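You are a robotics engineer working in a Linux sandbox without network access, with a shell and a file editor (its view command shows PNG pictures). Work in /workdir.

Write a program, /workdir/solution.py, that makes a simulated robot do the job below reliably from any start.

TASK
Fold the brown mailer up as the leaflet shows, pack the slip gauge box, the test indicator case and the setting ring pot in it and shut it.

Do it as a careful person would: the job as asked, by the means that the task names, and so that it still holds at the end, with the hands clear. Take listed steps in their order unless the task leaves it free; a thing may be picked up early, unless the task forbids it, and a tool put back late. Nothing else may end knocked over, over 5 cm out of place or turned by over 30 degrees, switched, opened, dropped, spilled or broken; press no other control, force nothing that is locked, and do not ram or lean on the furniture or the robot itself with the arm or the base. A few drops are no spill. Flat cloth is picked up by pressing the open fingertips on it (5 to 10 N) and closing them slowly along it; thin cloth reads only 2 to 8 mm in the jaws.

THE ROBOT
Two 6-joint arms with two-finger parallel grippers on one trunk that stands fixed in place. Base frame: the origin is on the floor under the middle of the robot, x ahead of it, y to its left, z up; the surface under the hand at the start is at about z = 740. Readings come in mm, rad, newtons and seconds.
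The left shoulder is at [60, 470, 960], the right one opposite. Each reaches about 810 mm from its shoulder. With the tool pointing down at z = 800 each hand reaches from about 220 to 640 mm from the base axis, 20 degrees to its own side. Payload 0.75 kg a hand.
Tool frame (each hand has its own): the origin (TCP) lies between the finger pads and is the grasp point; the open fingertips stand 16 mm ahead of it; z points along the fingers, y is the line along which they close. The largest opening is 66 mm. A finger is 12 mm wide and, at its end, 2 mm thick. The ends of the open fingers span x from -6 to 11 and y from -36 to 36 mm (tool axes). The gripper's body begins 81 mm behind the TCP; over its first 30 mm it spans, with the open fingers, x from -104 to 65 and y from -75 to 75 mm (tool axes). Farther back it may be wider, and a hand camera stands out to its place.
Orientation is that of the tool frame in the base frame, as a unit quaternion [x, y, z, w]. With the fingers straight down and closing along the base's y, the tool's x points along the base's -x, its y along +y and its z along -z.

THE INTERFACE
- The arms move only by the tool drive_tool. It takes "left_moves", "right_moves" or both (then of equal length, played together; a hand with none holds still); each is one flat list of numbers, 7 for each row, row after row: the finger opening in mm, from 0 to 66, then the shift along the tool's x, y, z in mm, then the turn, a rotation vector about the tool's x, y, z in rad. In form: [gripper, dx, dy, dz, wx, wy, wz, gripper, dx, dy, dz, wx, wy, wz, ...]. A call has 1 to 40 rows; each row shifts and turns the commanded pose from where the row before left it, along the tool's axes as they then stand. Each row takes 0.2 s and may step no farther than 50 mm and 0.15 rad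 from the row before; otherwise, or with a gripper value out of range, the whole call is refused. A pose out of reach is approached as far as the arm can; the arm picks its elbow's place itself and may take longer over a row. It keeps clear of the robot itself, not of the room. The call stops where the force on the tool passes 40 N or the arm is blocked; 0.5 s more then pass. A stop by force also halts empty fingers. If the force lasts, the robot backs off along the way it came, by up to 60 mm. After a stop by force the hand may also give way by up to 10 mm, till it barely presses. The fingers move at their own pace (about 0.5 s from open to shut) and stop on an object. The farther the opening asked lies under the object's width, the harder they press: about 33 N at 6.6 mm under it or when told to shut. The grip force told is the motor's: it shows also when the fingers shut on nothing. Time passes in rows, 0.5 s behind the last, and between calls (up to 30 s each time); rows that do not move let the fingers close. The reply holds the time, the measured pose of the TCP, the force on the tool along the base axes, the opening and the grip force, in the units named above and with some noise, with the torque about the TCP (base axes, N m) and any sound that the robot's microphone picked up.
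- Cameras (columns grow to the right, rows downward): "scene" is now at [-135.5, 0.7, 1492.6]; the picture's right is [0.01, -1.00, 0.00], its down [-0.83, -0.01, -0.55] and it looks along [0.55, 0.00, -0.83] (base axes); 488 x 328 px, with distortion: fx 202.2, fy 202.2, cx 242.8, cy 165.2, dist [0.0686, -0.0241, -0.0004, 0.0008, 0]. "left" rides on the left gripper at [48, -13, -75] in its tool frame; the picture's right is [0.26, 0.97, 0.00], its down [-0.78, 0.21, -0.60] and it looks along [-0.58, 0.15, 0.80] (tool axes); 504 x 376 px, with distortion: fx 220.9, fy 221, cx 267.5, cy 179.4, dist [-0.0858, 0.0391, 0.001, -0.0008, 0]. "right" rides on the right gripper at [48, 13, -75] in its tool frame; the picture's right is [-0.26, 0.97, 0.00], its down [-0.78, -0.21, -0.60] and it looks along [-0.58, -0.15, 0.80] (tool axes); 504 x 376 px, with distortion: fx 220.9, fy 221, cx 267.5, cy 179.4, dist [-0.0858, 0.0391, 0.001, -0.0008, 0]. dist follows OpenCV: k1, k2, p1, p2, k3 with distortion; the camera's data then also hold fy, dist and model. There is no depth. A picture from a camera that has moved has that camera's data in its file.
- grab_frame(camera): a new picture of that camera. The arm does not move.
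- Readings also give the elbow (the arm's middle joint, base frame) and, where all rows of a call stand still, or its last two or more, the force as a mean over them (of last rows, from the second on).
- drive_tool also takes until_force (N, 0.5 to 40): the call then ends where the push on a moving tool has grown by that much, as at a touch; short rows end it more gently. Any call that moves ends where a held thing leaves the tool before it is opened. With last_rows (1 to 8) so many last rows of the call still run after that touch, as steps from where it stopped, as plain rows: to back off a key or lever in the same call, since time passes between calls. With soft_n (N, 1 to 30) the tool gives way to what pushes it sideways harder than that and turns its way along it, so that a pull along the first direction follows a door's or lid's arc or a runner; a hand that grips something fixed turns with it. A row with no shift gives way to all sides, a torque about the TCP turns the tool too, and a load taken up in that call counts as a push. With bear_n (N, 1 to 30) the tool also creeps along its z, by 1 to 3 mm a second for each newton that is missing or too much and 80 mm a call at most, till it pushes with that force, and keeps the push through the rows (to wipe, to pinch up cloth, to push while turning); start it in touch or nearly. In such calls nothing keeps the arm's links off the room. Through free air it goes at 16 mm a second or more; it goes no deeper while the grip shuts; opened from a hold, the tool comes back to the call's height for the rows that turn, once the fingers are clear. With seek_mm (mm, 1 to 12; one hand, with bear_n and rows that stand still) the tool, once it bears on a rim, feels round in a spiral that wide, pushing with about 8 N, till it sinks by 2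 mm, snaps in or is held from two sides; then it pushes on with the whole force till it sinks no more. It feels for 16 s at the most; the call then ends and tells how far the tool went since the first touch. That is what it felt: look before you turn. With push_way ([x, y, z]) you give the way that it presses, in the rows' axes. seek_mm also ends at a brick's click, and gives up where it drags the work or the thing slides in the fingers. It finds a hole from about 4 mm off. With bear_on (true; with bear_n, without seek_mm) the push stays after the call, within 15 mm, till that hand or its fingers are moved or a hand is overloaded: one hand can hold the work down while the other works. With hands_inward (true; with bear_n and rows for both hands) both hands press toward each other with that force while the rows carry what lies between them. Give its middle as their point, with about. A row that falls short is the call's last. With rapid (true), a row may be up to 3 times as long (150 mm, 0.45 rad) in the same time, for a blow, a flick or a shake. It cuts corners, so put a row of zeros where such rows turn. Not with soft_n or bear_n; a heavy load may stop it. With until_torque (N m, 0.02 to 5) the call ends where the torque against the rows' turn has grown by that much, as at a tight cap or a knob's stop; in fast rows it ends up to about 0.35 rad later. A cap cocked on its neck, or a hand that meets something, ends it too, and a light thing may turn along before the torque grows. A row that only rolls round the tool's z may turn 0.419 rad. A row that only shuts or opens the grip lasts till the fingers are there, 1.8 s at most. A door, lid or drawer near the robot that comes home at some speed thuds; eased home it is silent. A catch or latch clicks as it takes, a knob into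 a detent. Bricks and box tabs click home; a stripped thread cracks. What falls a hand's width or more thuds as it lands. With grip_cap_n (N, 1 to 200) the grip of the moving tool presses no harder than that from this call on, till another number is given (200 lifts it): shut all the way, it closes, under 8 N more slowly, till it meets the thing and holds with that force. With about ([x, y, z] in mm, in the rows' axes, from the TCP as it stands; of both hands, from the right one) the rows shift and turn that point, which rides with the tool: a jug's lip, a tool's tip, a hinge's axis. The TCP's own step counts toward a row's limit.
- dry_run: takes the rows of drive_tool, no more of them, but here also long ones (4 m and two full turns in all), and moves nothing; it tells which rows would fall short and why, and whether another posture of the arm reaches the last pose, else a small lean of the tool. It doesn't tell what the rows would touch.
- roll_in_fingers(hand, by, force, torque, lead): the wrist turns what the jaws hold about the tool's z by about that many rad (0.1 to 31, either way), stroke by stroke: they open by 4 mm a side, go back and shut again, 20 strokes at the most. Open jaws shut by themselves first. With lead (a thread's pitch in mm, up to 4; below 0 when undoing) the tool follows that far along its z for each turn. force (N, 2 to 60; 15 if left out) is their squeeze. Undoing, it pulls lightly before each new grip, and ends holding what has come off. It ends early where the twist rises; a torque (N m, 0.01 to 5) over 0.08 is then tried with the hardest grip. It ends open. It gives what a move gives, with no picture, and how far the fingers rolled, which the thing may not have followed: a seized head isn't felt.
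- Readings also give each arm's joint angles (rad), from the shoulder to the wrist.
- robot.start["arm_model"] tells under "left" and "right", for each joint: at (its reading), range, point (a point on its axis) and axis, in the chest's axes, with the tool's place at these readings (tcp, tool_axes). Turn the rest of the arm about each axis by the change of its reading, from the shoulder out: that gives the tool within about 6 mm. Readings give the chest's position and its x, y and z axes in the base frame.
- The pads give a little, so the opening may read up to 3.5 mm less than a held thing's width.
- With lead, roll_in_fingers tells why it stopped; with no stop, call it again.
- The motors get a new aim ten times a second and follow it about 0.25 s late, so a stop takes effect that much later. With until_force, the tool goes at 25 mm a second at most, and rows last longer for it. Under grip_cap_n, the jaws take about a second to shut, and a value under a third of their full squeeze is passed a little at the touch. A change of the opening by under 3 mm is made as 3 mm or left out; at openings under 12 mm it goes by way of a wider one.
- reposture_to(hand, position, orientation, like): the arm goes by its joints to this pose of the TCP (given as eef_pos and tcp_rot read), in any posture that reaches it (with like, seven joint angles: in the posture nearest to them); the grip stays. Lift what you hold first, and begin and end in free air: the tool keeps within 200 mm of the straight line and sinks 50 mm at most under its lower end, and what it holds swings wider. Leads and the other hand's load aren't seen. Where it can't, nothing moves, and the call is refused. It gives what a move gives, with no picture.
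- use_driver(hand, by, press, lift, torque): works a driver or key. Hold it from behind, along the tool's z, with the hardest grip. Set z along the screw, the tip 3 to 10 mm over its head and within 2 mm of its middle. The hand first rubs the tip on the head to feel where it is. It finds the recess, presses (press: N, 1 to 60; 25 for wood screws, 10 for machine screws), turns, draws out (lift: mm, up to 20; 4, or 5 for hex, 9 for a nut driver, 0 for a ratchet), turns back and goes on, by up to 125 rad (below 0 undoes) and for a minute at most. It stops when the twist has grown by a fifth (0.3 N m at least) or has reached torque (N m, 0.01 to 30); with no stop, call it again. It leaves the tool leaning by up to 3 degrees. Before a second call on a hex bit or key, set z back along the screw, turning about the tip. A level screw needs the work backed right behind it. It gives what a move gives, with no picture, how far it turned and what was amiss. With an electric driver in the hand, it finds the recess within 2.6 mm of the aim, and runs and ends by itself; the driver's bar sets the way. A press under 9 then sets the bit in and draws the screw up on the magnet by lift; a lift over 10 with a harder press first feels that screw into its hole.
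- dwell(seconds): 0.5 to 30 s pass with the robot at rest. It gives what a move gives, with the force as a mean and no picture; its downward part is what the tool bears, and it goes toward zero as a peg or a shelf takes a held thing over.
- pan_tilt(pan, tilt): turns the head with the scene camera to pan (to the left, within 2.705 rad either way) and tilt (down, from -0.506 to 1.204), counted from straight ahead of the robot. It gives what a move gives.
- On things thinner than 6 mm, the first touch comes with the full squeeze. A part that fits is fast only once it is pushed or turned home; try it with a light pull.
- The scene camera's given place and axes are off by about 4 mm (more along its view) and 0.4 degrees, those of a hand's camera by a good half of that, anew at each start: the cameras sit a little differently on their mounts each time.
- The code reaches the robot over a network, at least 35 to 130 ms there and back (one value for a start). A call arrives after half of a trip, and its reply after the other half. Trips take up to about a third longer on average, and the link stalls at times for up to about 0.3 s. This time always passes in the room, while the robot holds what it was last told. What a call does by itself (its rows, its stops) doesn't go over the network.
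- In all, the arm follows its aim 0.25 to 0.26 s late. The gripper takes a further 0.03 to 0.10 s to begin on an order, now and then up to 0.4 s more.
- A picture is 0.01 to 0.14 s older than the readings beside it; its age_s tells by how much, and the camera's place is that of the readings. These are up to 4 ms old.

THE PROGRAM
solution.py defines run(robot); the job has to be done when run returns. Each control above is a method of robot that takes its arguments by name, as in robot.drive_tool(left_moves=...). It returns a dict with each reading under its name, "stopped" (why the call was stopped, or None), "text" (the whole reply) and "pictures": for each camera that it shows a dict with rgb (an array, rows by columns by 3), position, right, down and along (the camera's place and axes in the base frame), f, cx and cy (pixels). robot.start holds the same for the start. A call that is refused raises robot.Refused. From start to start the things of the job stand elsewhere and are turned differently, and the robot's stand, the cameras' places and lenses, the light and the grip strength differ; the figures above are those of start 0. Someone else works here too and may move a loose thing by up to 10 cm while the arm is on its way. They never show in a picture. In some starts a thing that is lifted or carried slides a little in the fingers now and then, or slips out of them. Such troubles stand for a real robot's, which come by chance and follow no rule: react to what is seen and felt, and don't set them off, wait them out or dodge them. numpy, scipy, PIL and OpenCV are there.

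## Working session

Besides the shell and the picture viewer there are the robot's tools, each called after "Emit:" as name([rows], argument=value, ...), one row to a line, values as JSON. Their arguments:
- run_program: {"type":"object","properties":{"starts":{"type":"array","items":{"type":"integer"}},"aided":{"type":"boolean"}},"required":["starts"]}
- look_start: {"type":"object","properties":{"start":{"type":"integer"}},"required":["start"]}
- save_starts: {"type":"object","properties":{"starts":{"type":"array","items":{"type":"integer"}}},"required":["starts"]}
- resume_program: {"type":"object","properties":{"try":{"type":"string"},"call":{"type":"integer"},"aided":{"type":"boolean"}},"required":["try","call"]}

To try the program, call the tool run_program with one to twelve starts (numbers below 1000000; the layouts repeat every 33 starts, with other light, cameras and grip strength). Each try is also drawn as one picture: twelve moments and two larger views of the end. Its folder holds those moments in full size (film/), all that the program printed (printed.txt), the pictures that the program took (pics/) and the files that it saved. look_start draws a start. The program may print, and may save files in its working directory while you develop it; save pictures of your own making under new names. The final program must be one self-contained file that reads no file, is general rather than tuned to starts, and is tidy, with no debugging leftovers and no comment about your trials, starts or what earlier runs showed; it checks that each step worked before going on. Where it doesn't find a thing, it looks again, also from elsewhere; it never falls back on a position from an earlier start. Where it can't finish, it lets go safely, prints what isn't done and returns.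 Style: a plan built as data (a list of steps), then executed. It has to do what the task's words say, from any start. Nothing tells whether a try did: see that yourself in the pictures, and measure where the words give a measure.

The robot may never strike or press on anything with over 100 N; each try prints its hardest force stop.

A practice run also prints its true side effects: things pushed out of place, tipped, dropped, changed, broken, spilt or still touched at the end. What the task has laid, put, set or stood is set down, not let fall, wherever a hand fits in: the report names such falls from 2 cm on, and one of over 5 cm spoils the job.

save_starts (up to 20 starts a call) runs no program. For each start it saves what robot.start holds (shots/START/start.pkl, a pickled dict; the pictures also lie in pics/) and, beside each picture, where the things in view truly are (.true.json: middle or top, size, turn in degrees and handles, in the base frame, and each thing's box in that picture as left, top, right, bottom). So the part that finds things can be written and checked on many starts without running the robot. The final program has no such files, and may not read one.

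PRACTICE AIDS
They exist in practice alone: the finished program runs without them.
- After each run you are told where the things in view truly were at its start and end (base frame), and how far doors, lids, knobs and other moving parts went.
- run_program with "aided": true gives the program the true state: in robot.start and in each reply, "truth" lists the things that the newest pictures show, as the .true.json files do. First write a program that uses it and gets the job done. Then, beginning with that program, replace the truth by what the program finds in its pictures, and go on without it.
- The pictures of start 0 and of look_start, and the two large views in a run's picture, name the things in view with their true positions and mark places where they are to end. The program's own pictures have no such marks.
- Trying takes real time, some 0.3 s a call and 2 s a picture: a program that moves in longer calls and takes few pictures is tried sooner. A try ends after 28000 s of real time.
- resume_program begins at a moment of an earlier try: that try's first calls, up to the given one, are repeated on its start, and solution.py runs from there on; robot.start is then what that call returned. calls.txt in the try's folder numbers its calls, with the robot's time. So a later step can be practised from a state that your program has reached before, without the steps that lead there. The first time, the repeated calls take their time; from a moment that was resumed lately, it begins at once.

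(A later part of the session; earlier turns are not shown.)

```bash
cd /workdir; cat src/p1_geometry.py src/p2_arms.py
```

```text
"""Folds the brown mailer, packs the three gauges in it and shuts it.

Lengths are in mm, forces in N, moments in N mm, hinge and aiming angles in degrees and joint angles
in rad. The mailer's frame has its origin on the bench under the middle of the base, x to the right,
y toward the lid and z up. The job itself is the list PLAN at the end of the file.
"""
import itertools
from collections import namedtuple

import cv2
import numpy as np
from scipy import ndimage, optimize
from scipy.spatial.transform import Rotation


# ---------------------------------------------------------------------------------------- geometry

X, Y, UP = np.eye(3)
ZERO = np.zeros(3)
BENCH = 740.0
ramp = np.interp


class Setback(Exception):
    """Something did not go as it should; the step is looked at again and repeated."""


def vec(*values):
    return np.array(values, float)


def sin(degrees):
    return np.sin(np.radians(degrees))


def cos(degrees):
    return np.cos(np.radians(degrees))


def norm(v):
    return np.linalg.norm(v, axis=-1)


def unit(v):
    return np.asarray(v, float) / norm(v)[..., None]


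def wrap(degrees, period=360):
    return (degrees + period / 2) % period - period / 2


def pose(rotation=None, position=ZERO):
    T = np.eye(4)
    if rotation is not None:
        T[:3, :3] = rotation
    T[:3, 3] = position
    return T


def twist(turn, position=ZERO):
    """The pose given by a rotation vector in rad and a shift."""
    return pose(cv2.Rodrigues(np.array(turn, float))[0], position)


def turn_of(T):
    return Rotation.from_matrix(T[:3, :3]).as_rotvec()


def inverse(T):
    return pose(T[:3, :3].T, -T[:3, :3].T @ T[:3, 3])


def apply(T, points):
    return np.asarray(points, float) @ T[:3, :3].T + T[:3, 3]


def shifted(T, shift):
    return pose(T[:3, :3], T[:3, 3] + shift)


def hinged(point, axis, degrees):
    """The turn about a line."""
    T = twist(unit(axis) * np.radians(degrees))
    return shifted(T, point - apply(T, point))


def between(T0, T1, share):
    return shifted(T0 @ twist(share * turn_of(inverse(T0) @ T1)), share * (T1 - T0)[:3, 3])


def on_bench(x, y, yaw):
    return twist(np.radians(yaw) * UP, (x, y, BENCH))


def place_of(T):
    """x, y and yaw of a pose on the bench."""
    return vec(T[0, 3], T[1, 3], np.degrees(np.arctan2(T[1, 0], T[0, 0])))


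def heading(azimuth, dip):
    return vec(cos(azimuth) * cos(dip), sin(azimuth) * cos(dip), -sin(dip))


TIP = vec(3, 0, 16)


def tool(point, along, camera_side, tip=TIP):
    """The tool pose that points one way, has its camera on a given side and its tip at a point."""
    z = unit(along)
    y = unit(np.cross(z, camera_side))
    R = np.column_stack([np.cross(y, z), y, z])
    return pose(R, point - R @ tip)


def aim(point, azimuth, dip, roll=0, tip=TIP, side=1):
    """The tool pose by its angles; roll 0 has the camera underneath, side -1 mirrors in x."""
    azimuth = azimuth if side > 0 else 180 - azimuth
    along = heading(azimuth, dip)
    camera_side = apply(hinged(ZERO, along, roll * side), heading(azimuth, dip + 90))
    return tool(vec(side, 1, 1) * point, along, camera_side, tip)


def finger(T, toward, grip):
    """In tool axes, the tip of the finger that lies toward a direction."""
    return TIP + Y * grip / 2 * np.sign(T[:3, 1] @ toward)


def with_finger(T, toward, grip, point):
    """The tool turned as T with the tip of the finger that lies toward a direction at a point."""
    return shifted(T, point - apply(T, finger(T, toward, grip)))


# ---------------------------------------------------------------------------------------- the arms

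LOW = vec(-3.05, -1.815, 0.035, -3.05, -1.83, -3.05)
HIGH = vec(3.05, 1.22, 3.106, 3.05, 2.199, 3.05)
ELBOW = vec(59.55, 0, 300)
FOREARM, HAND = 300.0, 199.7
MASSES = vec(0, 0.79, 0.32, 0.41, 0.11, 0.85)
MASS_CENTRES = vec((0, 0, 0), (20, 0, 200), (0, 0, 105), (0, 0, 50), (0, 0, 45), (-15, 0, -100))
COMPLIANCE = vec(15, 3.3, 3.8, 10, 7, 40) / 1000
FINGER_BALLS = ((3, 2, 10, 6), (0, 6, -6, 11), (-2, 11, -28, 18), (-5, 15, -58, 25))
HAND_BALLS = [(-5, y, -97, 34) for y in (-50, -17, 17, 50)] + [
    (-72, 0, -130, 42), (42, 0, -91, 33), (0, 0, -135, 46), (0, 0, -190, 46)]

# A point of a path: the tool's pose, the force that it is to exert there, and the finger opening.
Way = namedtuple('Way', 'pose force grip', defaults=(ZERO, None))


class Arm:
    """One arm: its kinematics, its calibration and where it has been sent."""

    def __init__(self, rig, name, side):
        self.rig, self.name, self.side = rig, name, side
        self.shoulder = vec(60, 470 * side, 960)
        self.lens_mount = tool(vec(47.7, -12.7 * side, -75), vec(-0.5764, 0.153 * side, 0.8027),
                               vec(0.2566 * side, 0.9665, 0), ZERO) @ twist(-0.0015 * X)
        self.offsets = np.zeros(6)      # the true joint angles less their readings
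        self.mount_error = np.eye(4)
        self.grip = 66.0
        self.rest()

    def links(self, q):
        s = self.side
        joints = ((-s * UP, self.shoulder), (Y, ZERO), (Y, ELBOW), (-s * UP, 200 * UP),
                  (Y, (FOREARM - 200) * UP), (-s * UP, HAND * UP))
        frames = [twist(axis * angle, at) for (axis, at), angle in zip(joints, q)]
        return list(itertools.accumulate(frames, np.matmul))

    def forward(self, q):
        return self.links(q)[-1]

    def solve(self, T, near=None, wrist=1):
        """The joint angles for a pose: those nearest to given ones, or with the wrist bent one way."""
        w = T[:3, 3] - HAND * T[:3, 2] - self.shoulder
        upper = norm(ELBOW)
        c = (w @ w - upper ** 2 - FOREARM ** 2) / (2 * upper * FOREARM)
        if abs(c) > 1:
            return None
        yaw, bend, lead = np.arctan2(w[1], w[0]), np.arccos(c), np.arctan2(ELBOW[0], ELBOW[2])
        lift = (np.arctan2(norm(w[:2]), w[2]) - lead
                - np.arctan2(FOREARM * np.sin(bend), upper + FOREARM * c))
        M = (twist(yaw * UP) @ twist((lift + bend + lead) * Y)).T @ T
        s = self.side
        both = [vec(-s * yaw, lift, bend + lead, -s * np.arctan2(k * M[1, 2], k * M[0, 2]),
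                    k * np.arccos(np.clip(M[2, 2], -1, 1)), -s * np.arctan2(k * M[2, 1], -k * M[2, 0]))
                for k in (wrist, -wrist)]
        return both[0] if near is None else min(both, key=lambda q: np.abs(q - near).sum())

    def margin(self, q):
        """How far true joint angles are from their limits and from the stretched arm."""
        if q is None:
            return -1.0
        q = q - self.offsets
        return min((q - LOW).min(), (HIGH - q).min(), q[2] - 0.4)

    def can(self, *poses, wrist=1):
        """Whether the hand can go through poses one after the other, with some room at its joints."""
        joints = [self.solve(self.rig.frame @ T, wrist=wrist) for T in poses]
        return min(map(self.margin, joints)) > 0.08 and np.abs(np.diff(joints, axis=0)).max() < 1.5

    def loads(self, q, force=ZERO):
        """For each joint: its sag, its lag by friction, and how far it yields to a force at the tip."""
        links = self.links(q)
        s = self.side
        axes = vec(*(T[:3, 1] if i in (1, 2, 4) else -s * T[:3, 2] for i, T in enumerate(links)))
        origins = vec(*(T[:3, 3] for T in links))
        moments = vec(*(m * apply(T, c) for m, T, c in zip(MASSES, links, MASS_CENTRES)))
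        levers = np.cumsum(moments[::-1], 0)[::-1] - np.cumsum(MASSES[::-1])[::-1, None] * origins
        weight = (np.cross(levers / 1000, -9.81 * UP) * axes).sum(1)
        return vec(vec(1, 0, 8, 0, 0, 1) + vec(0, 2.3, 0, 10, 8, 40) * weight,
                   vec(1.7, 5 + 1.1 * abs(weight[1]), 6.4, 3.8, 4, 2.2),
                   COMPLIANCE * (np.cross(axes, apply(links[-1], TIP) - origins) @ force)) / 1000

    def aim_for(self, q, force):
        """The command under which the soft joints rest at q while the tip exerts a force."""
        sag, lag, give = self.loads(q, force)
        self.drag = np.clip(self.drag + (q + give - self.strained) / 0.002, -1, 1)
        self.q, self.force, self.strained = q, force, q + give
        self.command = self.forward(self.strained + self.drag * lag - sag + self.trim)
        return self.command

    def holding_command(self):
        """The command that the robot takes after a stop: the one that keeps the arm where it is."""
        q = self.reading()
        return self.forward(q - self.loads(q)[0])

    def reading(self):
        """The joint readings, refined by the reading of the tool's position."""
        reply = self.rig.reply
        q = np.delete(vec(*reply[self.name + '_joint angles']), 2)
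        finer = self.solve(pose(self.forward(q)[:3, :3], reply[self.name + '_eef_pos']), q)
        return q if finer is None or np.abs(finer - q).max() > 0.006 else finer

    def rest(self):
        """Takes the measured pose for the commanded one, as the robot does after a stop."""
        self.q = self.strained = self.reading()
        self.drag, self.trim, self.force = np.zeros(6), np.zeros(6), ZERO
        self.command, self.adrift = self.holding_command(), True

    def learn(self, share=1.0):
        """Corrects the coming commands by how far the arm now rests from where it was sent."""
        self.trim = self.trim + share * (self.q - self.reading())

    @property
    def goal(self):
        return inverse(self.rig.frame) @ self.forward(self.q + self.offsets)

    @property
    def at(self):
        return inverse(self.rig.frame) @ self.forward(self.reading() + self.offsets)

    @property
    def width(self):
        return self.rig.reply[self.name + '_grip_width']

    @property
    def other(self):
        return self.rig.right if self.side > 0 else self.rig.left

    def balls(self, q, grip):
        """Balls (x, y, z, radius) that cover the hand and the forearm."""
        links = self.links(q)
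        fingers = [(x, k * (grip / 2 + y), z, r) for k in (-1, 1) for x, y, z, r in FINGER_BALLS]
        hand, forearm = vec(*fingers, *HAND_BALLS), vec(*((0, 0, z, 42) for z in range(0, 241, 60)))
        hand[:, :3], forearm[:, :3] = apply(links[5], hand[:, :3]), apply(links[2], forearm[:, :3])
        return np.vstack([hand, forearm])

    def move(self, *ways, grip=None, **options):
        if grip is not None:
            self.grip = grip
        self.rig.move({self: ways}, **options)

    def set_grip(self, grip):
        """Opens or shuts the fingers where the hand stands and gives the opening that they reach."""
        self.move(Way(self.goal, self.rig.frame[:3, :3].T @ self.force), grip=grip, settle=3)
        return self.width

    def jump(self, q):
        """Goes by the joints to true joint angles; this also sets the command absolutely."""
        self.trim, self.adrift = np.zeros(6), False
        T = self.aim_for(q - self.offsets, ZERO)
        self.rig.call('reposture_to', hand=self.name, position=T[:3, 3].tolist(),
                      orientation=Rotation.from_matrix(T[:3, :3]).as_quat().tolist(),
                      like=np.insert(self.q, 2, 0).tolist())

    def raised(self, q, height):
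        """Joint angles on the way straight up from q, drawn in where the arm would be too short."""
        T, path = self.forward(q), [q]
        inward = unit((self.shoulder - T[:3, 3]) * (1, 1, 0))
        for z in np.arange(30, height + 1, 30):
            options = (self.solve(shifted(T, z * UP + d * inward), path[-1]) for d in (0, z / 2))
            step = next((o for o in options if self.margin(o) > 0 and abs(o - path[-1]).max() < 0.5
                         and o[4] * np.sign(q[4]) > min(0.15, abs(q[4]))), None)
            if step is None:
                return None
            path.append(step)
        return path

    def route(self, goal, grip):
        """A way to true joint angles that keeps clear: up, across by the joints, and down."""
        start = self.q + self.offsets
        other = self.other.balls(self.other.q + self.other.offsets, self.other.grip)
        ups = {h: self.raised(start, h) for h in (0, 60, 120, 210)}
        downs = {h: self.raised(goal, h) for h in (0, 60, 120, 210)}
        aside = self.solve(aim((300, 330 * self.side, 1060), -25 * self.side, 70))
        best, best_room = None, -8
        for up, down, detour in sorted(itertools.product(ups, downs, (0, 400)), key=sum):
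            if ups[up] is None or downs[down] is None:
                continue
            across = [ups[up][-1], *([aside] if detour else []), downs[down][-1]]
            steps = (np.linspace(a, b, 14)[1:] for a, b in zip(across, across[1:]))
            path = np.vstack([ups[up], *steps, downs[down][::-1]])
            balls = vec(*(self.balls(q, grip) for q in path))
            room = self.rig.room(balls, other)
            gone = np.r_[0, np.cumsum(norm(np.diff(balls[..., :3], axis=0)).mean(1))]
            wanted = np.minimum(20, np.minimum(room[0] + gone / 6, room[-1] + (gone[-1] - gone) / 6) - 3)
            if (room - wanted).min() > best_room:
                best, best_room = (ups[up], across, downs[down][::-1]), (room - wanted).min()
            if best_room >= 0:
                break
        if best is None:
            raise Setback(f'the {self.name} hand has no clear way')
        return best

    def travel(self, T, grip=None, wrist=1):
        """Goes through free air to a pose."""
        goal = self.solve(self.rig.frame @ T, wrist=wrist)
        if self.margin(goal) < 0:
            raise Setback(f'the {self.name} hand cannot reach')
        grip = self.grip if grip is None else grip
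        up, across, down = self.route(goal, max(grip, self.grip, self.width))
        self.trim = np.zeros(6)
        pending = up[1:]
        for a, b in zip(across, across[1:]):
            if a[4] * b[4] > 0 and min(abs(a[4]), abs(b[4])) > 0.25:
                A, B = self.forward(a), self.forward(b)
                rows = max(norm(turn_of(inverse(A) @ B)) / 0.2, norm((A - B)[:3, 3]) / 60,
                           np.abs(a - b).max() / 0.22)
                pending += list(np.linspace(a, b, int(rows) + 2)[1:])
            else:
                self.follow(pending, grip)
                self.jump(b)
                pending = []
        self.follow(pending + down[1:], grip)

    def follow(self, path, grip):
        if path or grip != self.grip:
            poses = [inverse(self.rig.frame) @ self.forward(q) for q in path]
            self.move(*poses or [self.goal], grip=grip, step=42, turn=0.13)


class Rig:
    """Both arms. Paths are given in the frame self.frame."""

    def __init__(self, robot):
        self.robot, self.reply = robot, robot.start
        self.frame = np.eye(4)
        self.obstacles = []     # functions that give the distance of points from a thing
        self.clicks = 0
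        self.left, self.right = Arm(self, 'left', 1), Arm(self, 'right', -1)
        self.arms = (self.left, self.right)

    def call(self, name, **arguments):
        try:
            reply = getattr(self.robot, name)(**arguments)
        except self.robot.Refused as refusal:
            for arm in self.arms:
                arm.rest()
            raise Setback(f'refused: {refusal}')
        DEV.called(self, name, arguments, reply)  #dev
        if 'left_eef_pos' in reply:
            self.reply = reply
        self.clicks += sum(line.count('click') for line in reply['text'].splitlines() if 'heard' in line)
        return reply

    def wait(self, seconds):
        self.call('dwell', seconds=seconds)

    def room(self, balls, other):
        """For each set of balls, its least distance from the bench, the stand and everything else."""
        centres = balls[..., :3]
        stand = np.hypot(np.maximum(centres[..., 0] - 165, 0), np.maximum(centres[..., 2] - 850, 0))
        distances = [centres[..., 2] - BENCH - 15, stand,
                     (norm(centres[..., None, :] - other[:, :3]) - other[:, 3]).min(-1)]
        distances += [distance(centres) for distance in self.obstacles]
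        return (np.min(distances, 0) - balls[..., 3]).min(-1)

    def commands(self, paths, step, turn):
        """For each row, each arm's opening and commanded pose; the arms keep in time."""
        rows = []
        for i in range(max(map(len, paths.values()))):
            legs, count = {}, 1
            for arm, ways in paths.items():
                way = ways[min(i, len(ways) - 1)]
                way = way if isinstance(way, Way) else Way(way)
                a = Way(arm.forward(arm.q + arm.offsets), arm.force, arm.grip)
                b = Way(self.frame @ way.pose, self.frame[:3, :3] @ way.force,
                        arm.grip if way.grip is None else way.grip)
                legs[arm] = a, b
                count = max(count, norm((a.pose - b.pose)[:3, 3]) / step, norm(a.force - b.force) / 4,
                            norm(turn_of(inverse(a.pose) @ b.pose)) / turn)
            done = 0
            while done < 1 - 1e-9:
                for part in (1, 2, 4, 8, 16):
                    share = min(1, done + 1 / np.ceil(count - 1e-6) / part)
                    joints = {arm: arm.solve(between(a.pose, b.pose, share), arm.q)
                              for arm, (a, b) in legs.items()}
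                    for arm, q in joints.items():
                        if arm.margin(q) < 0:
                            raise Setback(f'the {arm.name} hand cannot follow its path')
                    if all(abs(q - arm.offsets - arm.q).max() < 0.25 for arm, q in joints.items()):
                        break
                done = share
                for arm, (a, b) in legs.items():
                    arm.grip = a.grip + (b.grip - a.grip) * share
                    arm.aim_for(joints[arm] - arm.offsets, a.force + (b.force - a.force) * share)
                rows.append({arm: (arm.grip, arm.command) for arm in self.arms})
        return rows

    def move(self, paths, step=34.0, turn=0.11, settle=0, carrying=False):
        """Moves one or both arms along lists of poses or Ways."""
        before = {arm: dict(vars(arm)) for arm in self.arms}
        try:
            rows = self.commands(paths, step, turn)
        except Setback:
            for arm in self.arms:
                vars(arm).update(before[arm])
            raise
        rows += rows[-1:] * settle
        told, moving = {arm: before[arm]['command'] for arm in self.arms}, list(paths)
        while rows:
            moves, sent = {arm.name + '_moves': [] for arm in moving}, []
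            while rows and len(sent) < 40:
                changes = {arm: inverse(told[arm]) @ rows[0][arm][1] for arm in moving}
                size = max(max(norm(T[:3, 3]) / 49, norm(turn_of(T)) / 0.145) for T in changes.values())
                for arm, change in changes.items():
                    change = between(np.eye(4), change, 1 / max(1, np.ceil(size)))
                    told[arm] = told[arm] @ change
                    numbers = (np.clip(rows[0][arm][0], 0, 66), *change[:3, 3], *turn_of(change))
                    moves[arm.name + '_moves'] += map(float, numbers)
                sent.append(rows.pop(0) if size <= 1 else rows[0])
            reply = self.call('drive_tool', **moves)
            stopped = reply['stopped'] or ''
            if 'left the tool' in stopped and not carrying:
                rows = sent[int(stopped.split('row ')[1].split()[0].strip(':')) - 1:] + rows
                told, moving = {arm: arm.holding_command() for arm in self.arms}, self.arms
                self.left.adrift = self.right.adrift = True
            elif stopped or 'out of reach' in reply['text']:
                for arm in self.arms:
                    arm.rest()
                raise Setback(stopped.split(';')[0] or 'a pose was out of reach')
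```

```bash
cd /workdir; cat src/p3_mailer.py src/p4_vision.py
```

```text
# -------------------------------------------------------------------------------------- the mailer

CARD = 3.0
SIDES = {-1: 'left', 1: 'right'}
Panel = namedtuple('Panel', 'parent point axis outline')


def mailer_panels():
    """The flat blank: each panel with its parent, its crease and its outline."""
    def across(parent, y, half):
        return Panel(parent, vec(0, y, CARD / 2), X * np.sign(y),
                     vec(*half, *((-u, v) for u, v in half[::-1] if u)))

    def along(parent, side, x, outline):
        return Panel(parent, vec(side * x, 0, CARD / 2), -side * Y, vec(*outline) * (side, 1))

    panels = {
        'base': across(None, 1, [(98, -56.5), (98, 56.5)]),
        'front': across('base', -56.5, [(0, -98.6), (7.6, -101.4), (11.3, -109.6), (95, -109.6),
                                        (95, -56.5)]),
        'back': across('base', 56.5, [(95, 56.5), (95, 109.5)]),
        'lid': across('back', 109.5, [(87, 109.5), (87, 219)]),
        'tuck': across('lid', 219, [(82, 219), (82, 246), (80, 253), (76, 259), (70, 263.2),
                                    (63, 265.2)])}
    ear = vec((95, 59.3), (146.7, 63), (146.7, 92), (123, 105.2), (95, 107.7))
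    wing = [(87, 112.7), (99, 116.2), (106, 122), (114, 130.6), (122, 142.6), (130.6, 158.6),
            (130.6, 196.9), (87, 212.4)]
    inner = [(158.2, 53.5), (208.6, 50.5), (208.6, 40), (211.2, 39), (211.2, 20), (208.6, 19)]
    for s, side in SIDES.items():
        panels.update({
            f'{side} front ear': along('front', s, 95, ear * (1, -1)),
            f'{side} back ear': along('back', s, 95, ear),
            f'{side} wing': along('lid', s, 87, wing),
            f'{side} outer': along('base', s, 98.3, [(98.3, -56.5), (151.3, -56.5), (151.3, 56.5),
                                                     (98.3, 56.5)]),
            f'{side} top': along(f'{side} outer', s, 151.3, [(151.3, -54), (158.2, -54), (158.2, 54),
                                                             (151.3, 54)]),
            f'{side} inner': along(f'{side} top', s, 158.2, inner + [(u, -v) for u, v in inner[::-1]])})
    return panels


PANELS = mailer_panels()
CREASES = list(PANELS)[1:]


def folded(angles, place=np.eye(4)):
    """Each panel's frame (in which it has the flat blank's coordinates) at given crease angles."""
    frames = {'base': place}
    for name in CREASES:
        parent, point, axis, _ = PANELS[name]
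        angle = angles.get(name, 0)
        frames[name] = frames[parent] @ hinged(point, axis, angle) if angle else frames[parent]
    return frames


def card_distance(frames, points):
    distances = []
    for name, frame in frames.items():
        p, outline = apply(inverse(frame), points), PANELS[name].outline
        distances.append(norm(p - np.clip(p, (*outline.min(0), 0), (*outline.max(0), CARD))))
    return np.min(distances, 0)


def carries(crease, panel):
    """Whether a panel turns with a crease."""
    return panel == crease or panel != 'base' and carries(crease, PANELS[panel].parent)


def rim_points():
    """Points along all outlines: the number of the panel, the place and the outward direction."""
    rows = []
    loops = [(i, panel.outline, 1) for i, panel in enumerate(PANELS.values())]
    for i, loop, sense in loops + [(0, slot, -1) for slot in SLOTS]:
        sense *= np.sign(cv2.contourArea(np.float32(loop), True))
        for a, b in zip(loop, np.roll(loop, -1, 0)):
            count, (dx, dy) = max(1, round(norm(b - a) / 6)), sense * unit(b - a)
            rows += [(i, *a + (b - a) * (k + 0.5) / count, CARD / 2, dy, -dx, 0) for k in range(count)]
    rows = vec(*rows)
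    return rows[:, 0].astype(int), rows[:, 1:4], rows[:, 4:]


def panel_map():
    """The flat blank as a picture of panel numbers, two pixels to the mm."""
    numbers = np.full((1120, 1120), -1, np.int16)
    for i, loop in [*enumerate(panel.outline for panel in PANELS.values()), *((-1, s) for s in SLOTS)]:
        cv2.fillPoly(numbers, [np.int32(np.round((loop + 280) * 2))], i)
    return numbers


SLOTS = [vec((-2.6, -11.7), (2.6, -11.7), (2.6, 11.7), (-2.6, 11.7)) + (x, y)
         for x in (-91.3, 91.3) for y in (-30, 30)]
RIM_PANELS, RIM_POINTS, RIM_NORMALS = rim_points()
PANEL_MAP = panel_map()
CARRIED = np.array([[carries(crease, panel) for panel in PANELS] for crease in CREASES])


def meetings(frames, eye, points):
    """For each panel and point, the share of the way from the eye at which the panel is met."""
    T = vec(*map(inverse, frames.values()))
    start, rays = (T[:, :3, :3] @ eye + T[:, :3, 3])[..., None], T[:, :3, :3] @ (points - eye).T
    shares = []
    for height in (0, CARD):
        share = (height - start[:, 2]) / (rays[:, 2] + 1e-9)
        u, v = (np.clip((start[:, i] + share * rays[:, i] + 280.25) * 2, 0, 1119).astype(int)
                for i in (0, 1))
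        met = (PANEL_MAP[v, u] == np.arange(len(T))[:, None]) & (share > 0)
        shares.append(np.where(met, share, np.inf))
    return np.minimum(*shares)


# ---------------------------------------------------------------------------------------- pictures

def soft(value, low, high):
    return np.clip((value - low) / (high - low), 0, 1)


def moved_by(T, change):
    """A pose shifted and turned about its own origin, both along the base's axes."""
    return pose((twist(change[3:]) @ T)[:3, :3], T[:3, 3] + change[:3])


def bench_grid(middle, half, step):
    x, y = np.mgrid[-half:half + 1e-6:step, -half:half + 1e-6:step]
    return np.stack([middle[0] + x, middle[1] + y, np.full(x.shape, BENCH)], -1)


def paint(grid, outline, value, image):
    """Fills an outline on the bench in an image that belongs to a grid."""
    cells = (outline[:, 1::-1] - grid[0, 0, 1::-1]) / (grid[1, 0, 0] - grid[0, 0, 0])
    return cv2.fillPoly(image, [np.int32(cells * 16)], value, shift=4)


class View:
    """A picture without its distortion, its camera's pose, and how unsure that is (mm, degrees)."""

    def __init__(self, picture, camera, slack):
        self.camera, self.slack = camera, np.repeat([slack[0], np.radians(slack[1])], 3)
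        self.lens = vec((picture['f'], 0, picture['cx'] - 0.5), (0, picture['fy'], picture['cy'] - 0.5),
                        (0, 0, 1))
        plain = cv2.undistort(np.float32(picture['rgb']), self.lens, vec(*picture['dist']))
        red, green, blue = cv2.split(cv2.GaussianBlur(plain, (0, 0), 0.6) + 8)
        self.light, self.tint = (red + green + blue) / 3, red - blue
        self.warmth, self.greenness = np.log(red / blue), np.log(green ** 2 / red / blue)
        self.known = np.float32(plain.any(2))
        tan = soft(self.warmth, 0.14, 0.24) * soft(abs(self.greenness - 0.1), 0.26, 0.18)
        other = np.maximum.reduce([soft(-self.warmth, 0.14, 0.24), soft(self.warmth, 0.24, 0.34),
                                   soft(self.light / np.percentile(self.light, 80), 0.64, 0.84)])
        self.card = np.float32(tan - (1 - tan) * other)     # 0 on the dark grey of the robot

    @property
    def eye(self):
        return self.camera[:3, 3]

    def pixels(self, points):
        seen = (points - self.eye) @ self.camera[:3, :3] @ self.lens.T
        return seen[..., :2] / np.maximum(seen[..., 2:], 10)

    def sample(self, image, points):
        """The values of an image at a two-dimensional array of points."""
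        return cv2.remap(image, np.float32(self.pixels(points)), None, cv2.INTER_LINEAR)

    def hide(self, points, margin):
        """Takes what lies behind a convex body for unknown."""
        hull = cv2.convexHull(np.int32(np.clip(self.pixels(points), -3000, 3000)))
        cv2.fillConvexPoly(self.known, hull, 0)
        cv2.polylines(self.known, [hull], True, 0, 2 * margin)
        self.card *= self.known

    def shadow(self, points):
        """The points of the bench that lie behind given ones."""
        return self.eye + (points - self.eye) * (self.eye[2] - BENCH) / (self.eye[2] - points[..., 2:])

    def ground(self):
        """For each pixel, the point of the bench's plane that it shows."""
        v, u = np.indices(self.card.shape)
        rays = np.dstack([u, v, np.ones_like(u)]) @ np.linalg.inv(self.lens).T @ self.camera[:3, :3].T
        return self.eye + rays * (BENCH - self.eye[2]) / np.minimum(rays[..., 2:], -0.05)

    def outline(self, points):
        """The outline on the bench of what a convex body covers."""
        return cv2.convexHull(np.float32(self.shadow(points)[:, :2]))[:, 0]

    def seek(self, evidence, shapes_at, guess, distance, yaws, step):
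        """The place near a guess at which shapes on the bench agree best with evidence, and how well."""
        stamps = {yaw: shapes_at(on_bench(*guess[:2], yaw)) for yaw in yaws}
        size = max(norm(shape[:, :2] - guess[:2]).max() for shapes in stamps.values() for shape, _ in shapes)
        size, distance = step * np.ceil(size / step), step * np.ceil(distance / step)
        seen = self.sample(np.float32(evidence * self.known), bench_grid(guess, size + distance, step))
        grid, best = bench_grid(guess, size, step), (None, -np.inf)
        for yaw, shapes in stamps.items():
            stamp = np.zeros(grid.shape[:2], np.float32)
            for shape, value in shapes:
                paint(grid, shape, value, stamp)
            scores = cv2.matchTemplate(seen, stamp, cv2.TM_CCORR) / np.abs(stamp).sum()
            if scores.max() > best[1]:
                cell = vec(*np.unravel_index(scores.argmax(), scores.shape))
                best = vec(*guess[:2] + cell * step - distance, yaw), scores.max()
        return best

    def rim(self, frames):
        """The rim points in sight: which, where, the way across the rim, and whether card is behind."""
        T = vec(*frames.values())[RIM_PANELS]
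        points = np.einsum('nij,nj->ni', T[:, :3, :3], RIM_POINTS) + T[:, :3, 3]
        outward, face = np.einsum('nij,nj->ni', T[:, :3, :3], RIM_NORMALS), T[:, :3, 2]
        sight = self.eye - points
        face = -face * np.sign((sight * face).sum(1) * (sight * outward).sum(1))[:, None]
        points += face * CARD / 2
        across = unit(np.cross(sight, np.cross(face, outward)))
        across *= np.sign((across * (outward + face)).sum(1))[:, None]
        depth = (points - self.eye) @ self.camera[:3, 2]
        across *= depth[:, None] / self.lens[0, 0]
        u, v = self.pixels(points).T
        chosen = np.flatnonzero((depth > 40) & (abs(u - self.card.shape[1] / 2) < self.card.shape[1] / 2 + 20)
                                & (abs(v - self.card.shape[0] / 2) < self.card.shape[0] / 2 + 20))
        points, across = points[chosen], across[chosen]
        beside = meetings(frames, self.eye, points + 2 * across).min(0)
        free = np.isinf(beside) | ((beside - 1) * norm(sight[chosen]) > 8)
        free &= (1 - meetings(frames, self.eye, points).min(0)) * norm(sight[chosen]) < 6
        return chosen[free], points[free], across[free], np.isfinite(beside[free])

    def profiles(self, points, across, backed, reach):
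        """Pixel offsets across the rim, and for each point how much each looks like the rim."""
        steps = np.arange(-reach - 2, reach + 2.1, 0.5)
        probes = points[:, None] + steps[:, None] * across[:, None]
        card, tint, light = (self.sample(image, probes) for image in (self.card, self.tint, self.light))
        inside, outside, level = card[:, :-8] > 0.3, card[:, 8:], light[:, 4:-4] + 20
        bare = np.where(inside & (outside < -0.3), tint[:, 3:-5] - tint[:, 5:-3], 0)
        on_card = np.where(inside & (outside > 0.3), abs(light[:, 3:-5] - light[:, 5:-3]), 0)
        seen = (np.abs(card[:, len(steps) // 2 + np.r_[-4, 4]]) > 0.3).all(1)
        return steps[4:-4], np.maximum(np.where(backed[:, None], on_card, bare), 0) / level, seen

    def misses(self, frames, reach):
        """The rim points that are found, with the way across and how many pixels off they lie."""
        chosen, points, across, backed = self.rim(frames)
        if not len(chosen):
            return chosen, points, across, np.zeros(0), 0
        steps, strength, seen = self.profiles(points, across, backed, reach)
        best = (strength * np.exp(-0.5 * (steps / reach) ** 2)).argmax(1)
        weights = strength ** 2 * (abs(steps - steps[best, None]) <= 1.5)
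        found = (strength[np.arange(len(best)), best] > 0.04) & (~backed | (reach <= 4))
        misses = weights[found] @ steps / weights[found].sum(1)
        share = (abs(misses[~backed[found]]) < 1.5).sum() / max(1, (seen & ~backed | found & ~backed).sum())
        return chosen[found], points[found], across[found], misses, share


Fit = namedtuple('Fit', 'place angles cameras spread information shares count')


def fit_rim(views, place, angles, spread, reaches):
    """Fits the mailer's place and creases, and the cameras, to the rim in the pictures.

    spread tells how unsure x, y, yaw and each crease are beforehand.
    """
    given = [view.camera for view in views]
    start = np.r_[place, [angles.get(name, 0) for name in CREASES], np.zeros(6 * len(views))]
    prior = np.diag(np.concatenate([np.maximum(spread, 1e-3), *(view.slack for view in views)]) ** -2.0)
    state, size = start.copy(), 3 + len(CREASES)
    for reach in reaches:
        frames = folded(dict(zip(CREASES, state[3:])), on_bench(*state[:3]))
        axes = vec(UP, *(frames[name][:3, :3] @ PANELS[name].axis for name in CREASES)) * np.radians(1)
        pivots = vec(frames['base'][:3, 3], *(apply(frames[name], PANELS[name].point) for name in CREASES))
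        slopes, misses, shares = [], [], []
        for i, view in enumerate(views):
            own = slice(size + 6 * i, size + 6 * i + 6)
            view.camera = moved_by(given[i], state[own])
            chosen, points, across, miss, share = view.misses(frames, reach)
            per_mm = across / (across ** 2).sum(1, keepdims=True)
            slope = np.zeros((len(chosen), len(state)))
            slope[:, :2] = per_mm[:, :2]
            slope[:, 2:size] = np.einsum('nki,ni->nk', np.cross(axes, points[:, None] - pivots), per_mm)
            slope[:, 3:size] *= CARRIED.T[RIM_PANELS[chosen]]
            slope[:, own] = -np.c_[per_mm, np.cross(points - view.eye, per_mm)]
            slopes, misses, shares = slopes + [slope], misses + [miss], shares + [share]
        slope, miss, change = np.vstack(slopes), np.concatenate(misses), np.zeros(len(state))
        for tolerance in np.geomspace(reach, max(0.7, reach / 5), 6):
            weighted = slope.T / (1 + ((miss - slope @ change) / tolerance) ** 2) / max(1.5, reach / 2) ** 2
            information = weighted @ slope
            change = np.linalg.solve(information + prior, weighted @ miss - prior @ (state - start))
        state = state + change
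    cameras = []
    for view, camera, change in zip(views, given, state[size:].reshape(-1, 6)):
        view.camera = camera
        cameras.append(moved_by(camera, change))
    return Fit(state[:3], dict(zip(CREASES, state[3:])), cameras,
               np.sqrt(np.diag(np.linalg.inv(information + prior)))[:size], information, shares, len(miss))


def outlines(frames):
    return [apply(frame, np.c_[PANELS[name].outline, np.full(len(PANELS[name].outline), CARD / 2)])
            for name, frame in frames.items()]


def seek_mailer(view, angles, guess, distance, yaws):
    def shapes_at(place):
        return [(view.shadow(outline), 1) for outline in outlines(folded(angles, place))]
    return view.seek(view.card, shapes_at, guess, distance, yaws, 5)


def block(size, grown=0, base=0):
    """Points on the edges of a box with rounded corners: length, width, height and corner radius."""
    length, width, height, radius = size
    turns = np.arange(0, 360, 90)[:, None] + np.linspace(0, 90, 4)
    middles = vec((1, 1), (-1, 1), (-1, -1), (1, -1))[:, None] * (length / 2 - radius, width / 2 - radius)
    ring = (middles + (radius + grown) * np.stack([cos(turns), sin(turns)], -1)).reshape(-1, 2)
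    return np.vstack([np.c_[ring, np.full(len(ring), z)] for z in (base, base + height)])


def seek_block(view, evidence, size, base, guess, distance, yaws):
    """The place of a block that stands out from what is round it, and how clearly it does."""
    def shapes_at(place):
        return [(view.outline(apply(place, block(size, grown, base))), value)
                for grown, value in ((min(size[:2]) / 7, -1), (0, 1))]
    place, _ = view.seek(evidence, shapes_at, guess, distance, yaws, min(size[:2]) / 20)
    near = np.arange(-6, 7, 1.5) if len(yaws) > 1 else [0]
    return view.seek(evidence, shapes_at, place, 12, place[2] + vec(*near), min(size[:2]) / 60)


def off_bench(view):
    """1 where the picture shows something that is neither bench nor card, else -1."""
    blue = view.light * np.exp(-view.warmth / 2)
    bright = soft(blue / np.median(blue[view.warmth < -0.4]), 0.8, 0.9)
    bench = soft(-view.warmth, 0.12, 0.2) * np.maximum(bright, soft(-view.warmth, 0.4, 0.5))
    return 1 - 2 * np.maximum(bench, view.card)


def camera_of(picture):
    axes = np.column_stack([picture[name] for name in ('right', 'down', 'along')])
    return pose(Rotation.from_matrix(axes).as_matrix(), picture['position'])


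def cover(views, frames):
    """How much more card than other things the mailer would cover in the pictures, in square mm."""
    total, shapes = 0, outlines(frames)
    for view in views:
        mask = np.zeros(view.card.shape, np.float32)
        for shape in shapes:
            cv2.fillPoly(mask, [np.int32(np.clip(view.pixels(shape), -2000, 2000) * 16)], 1, shift=4)
        total += np.vdot(mask, view.card) * norm(view.eye - frames['base'][:3, 3]) / view.lens[0, 0]
    return total
```

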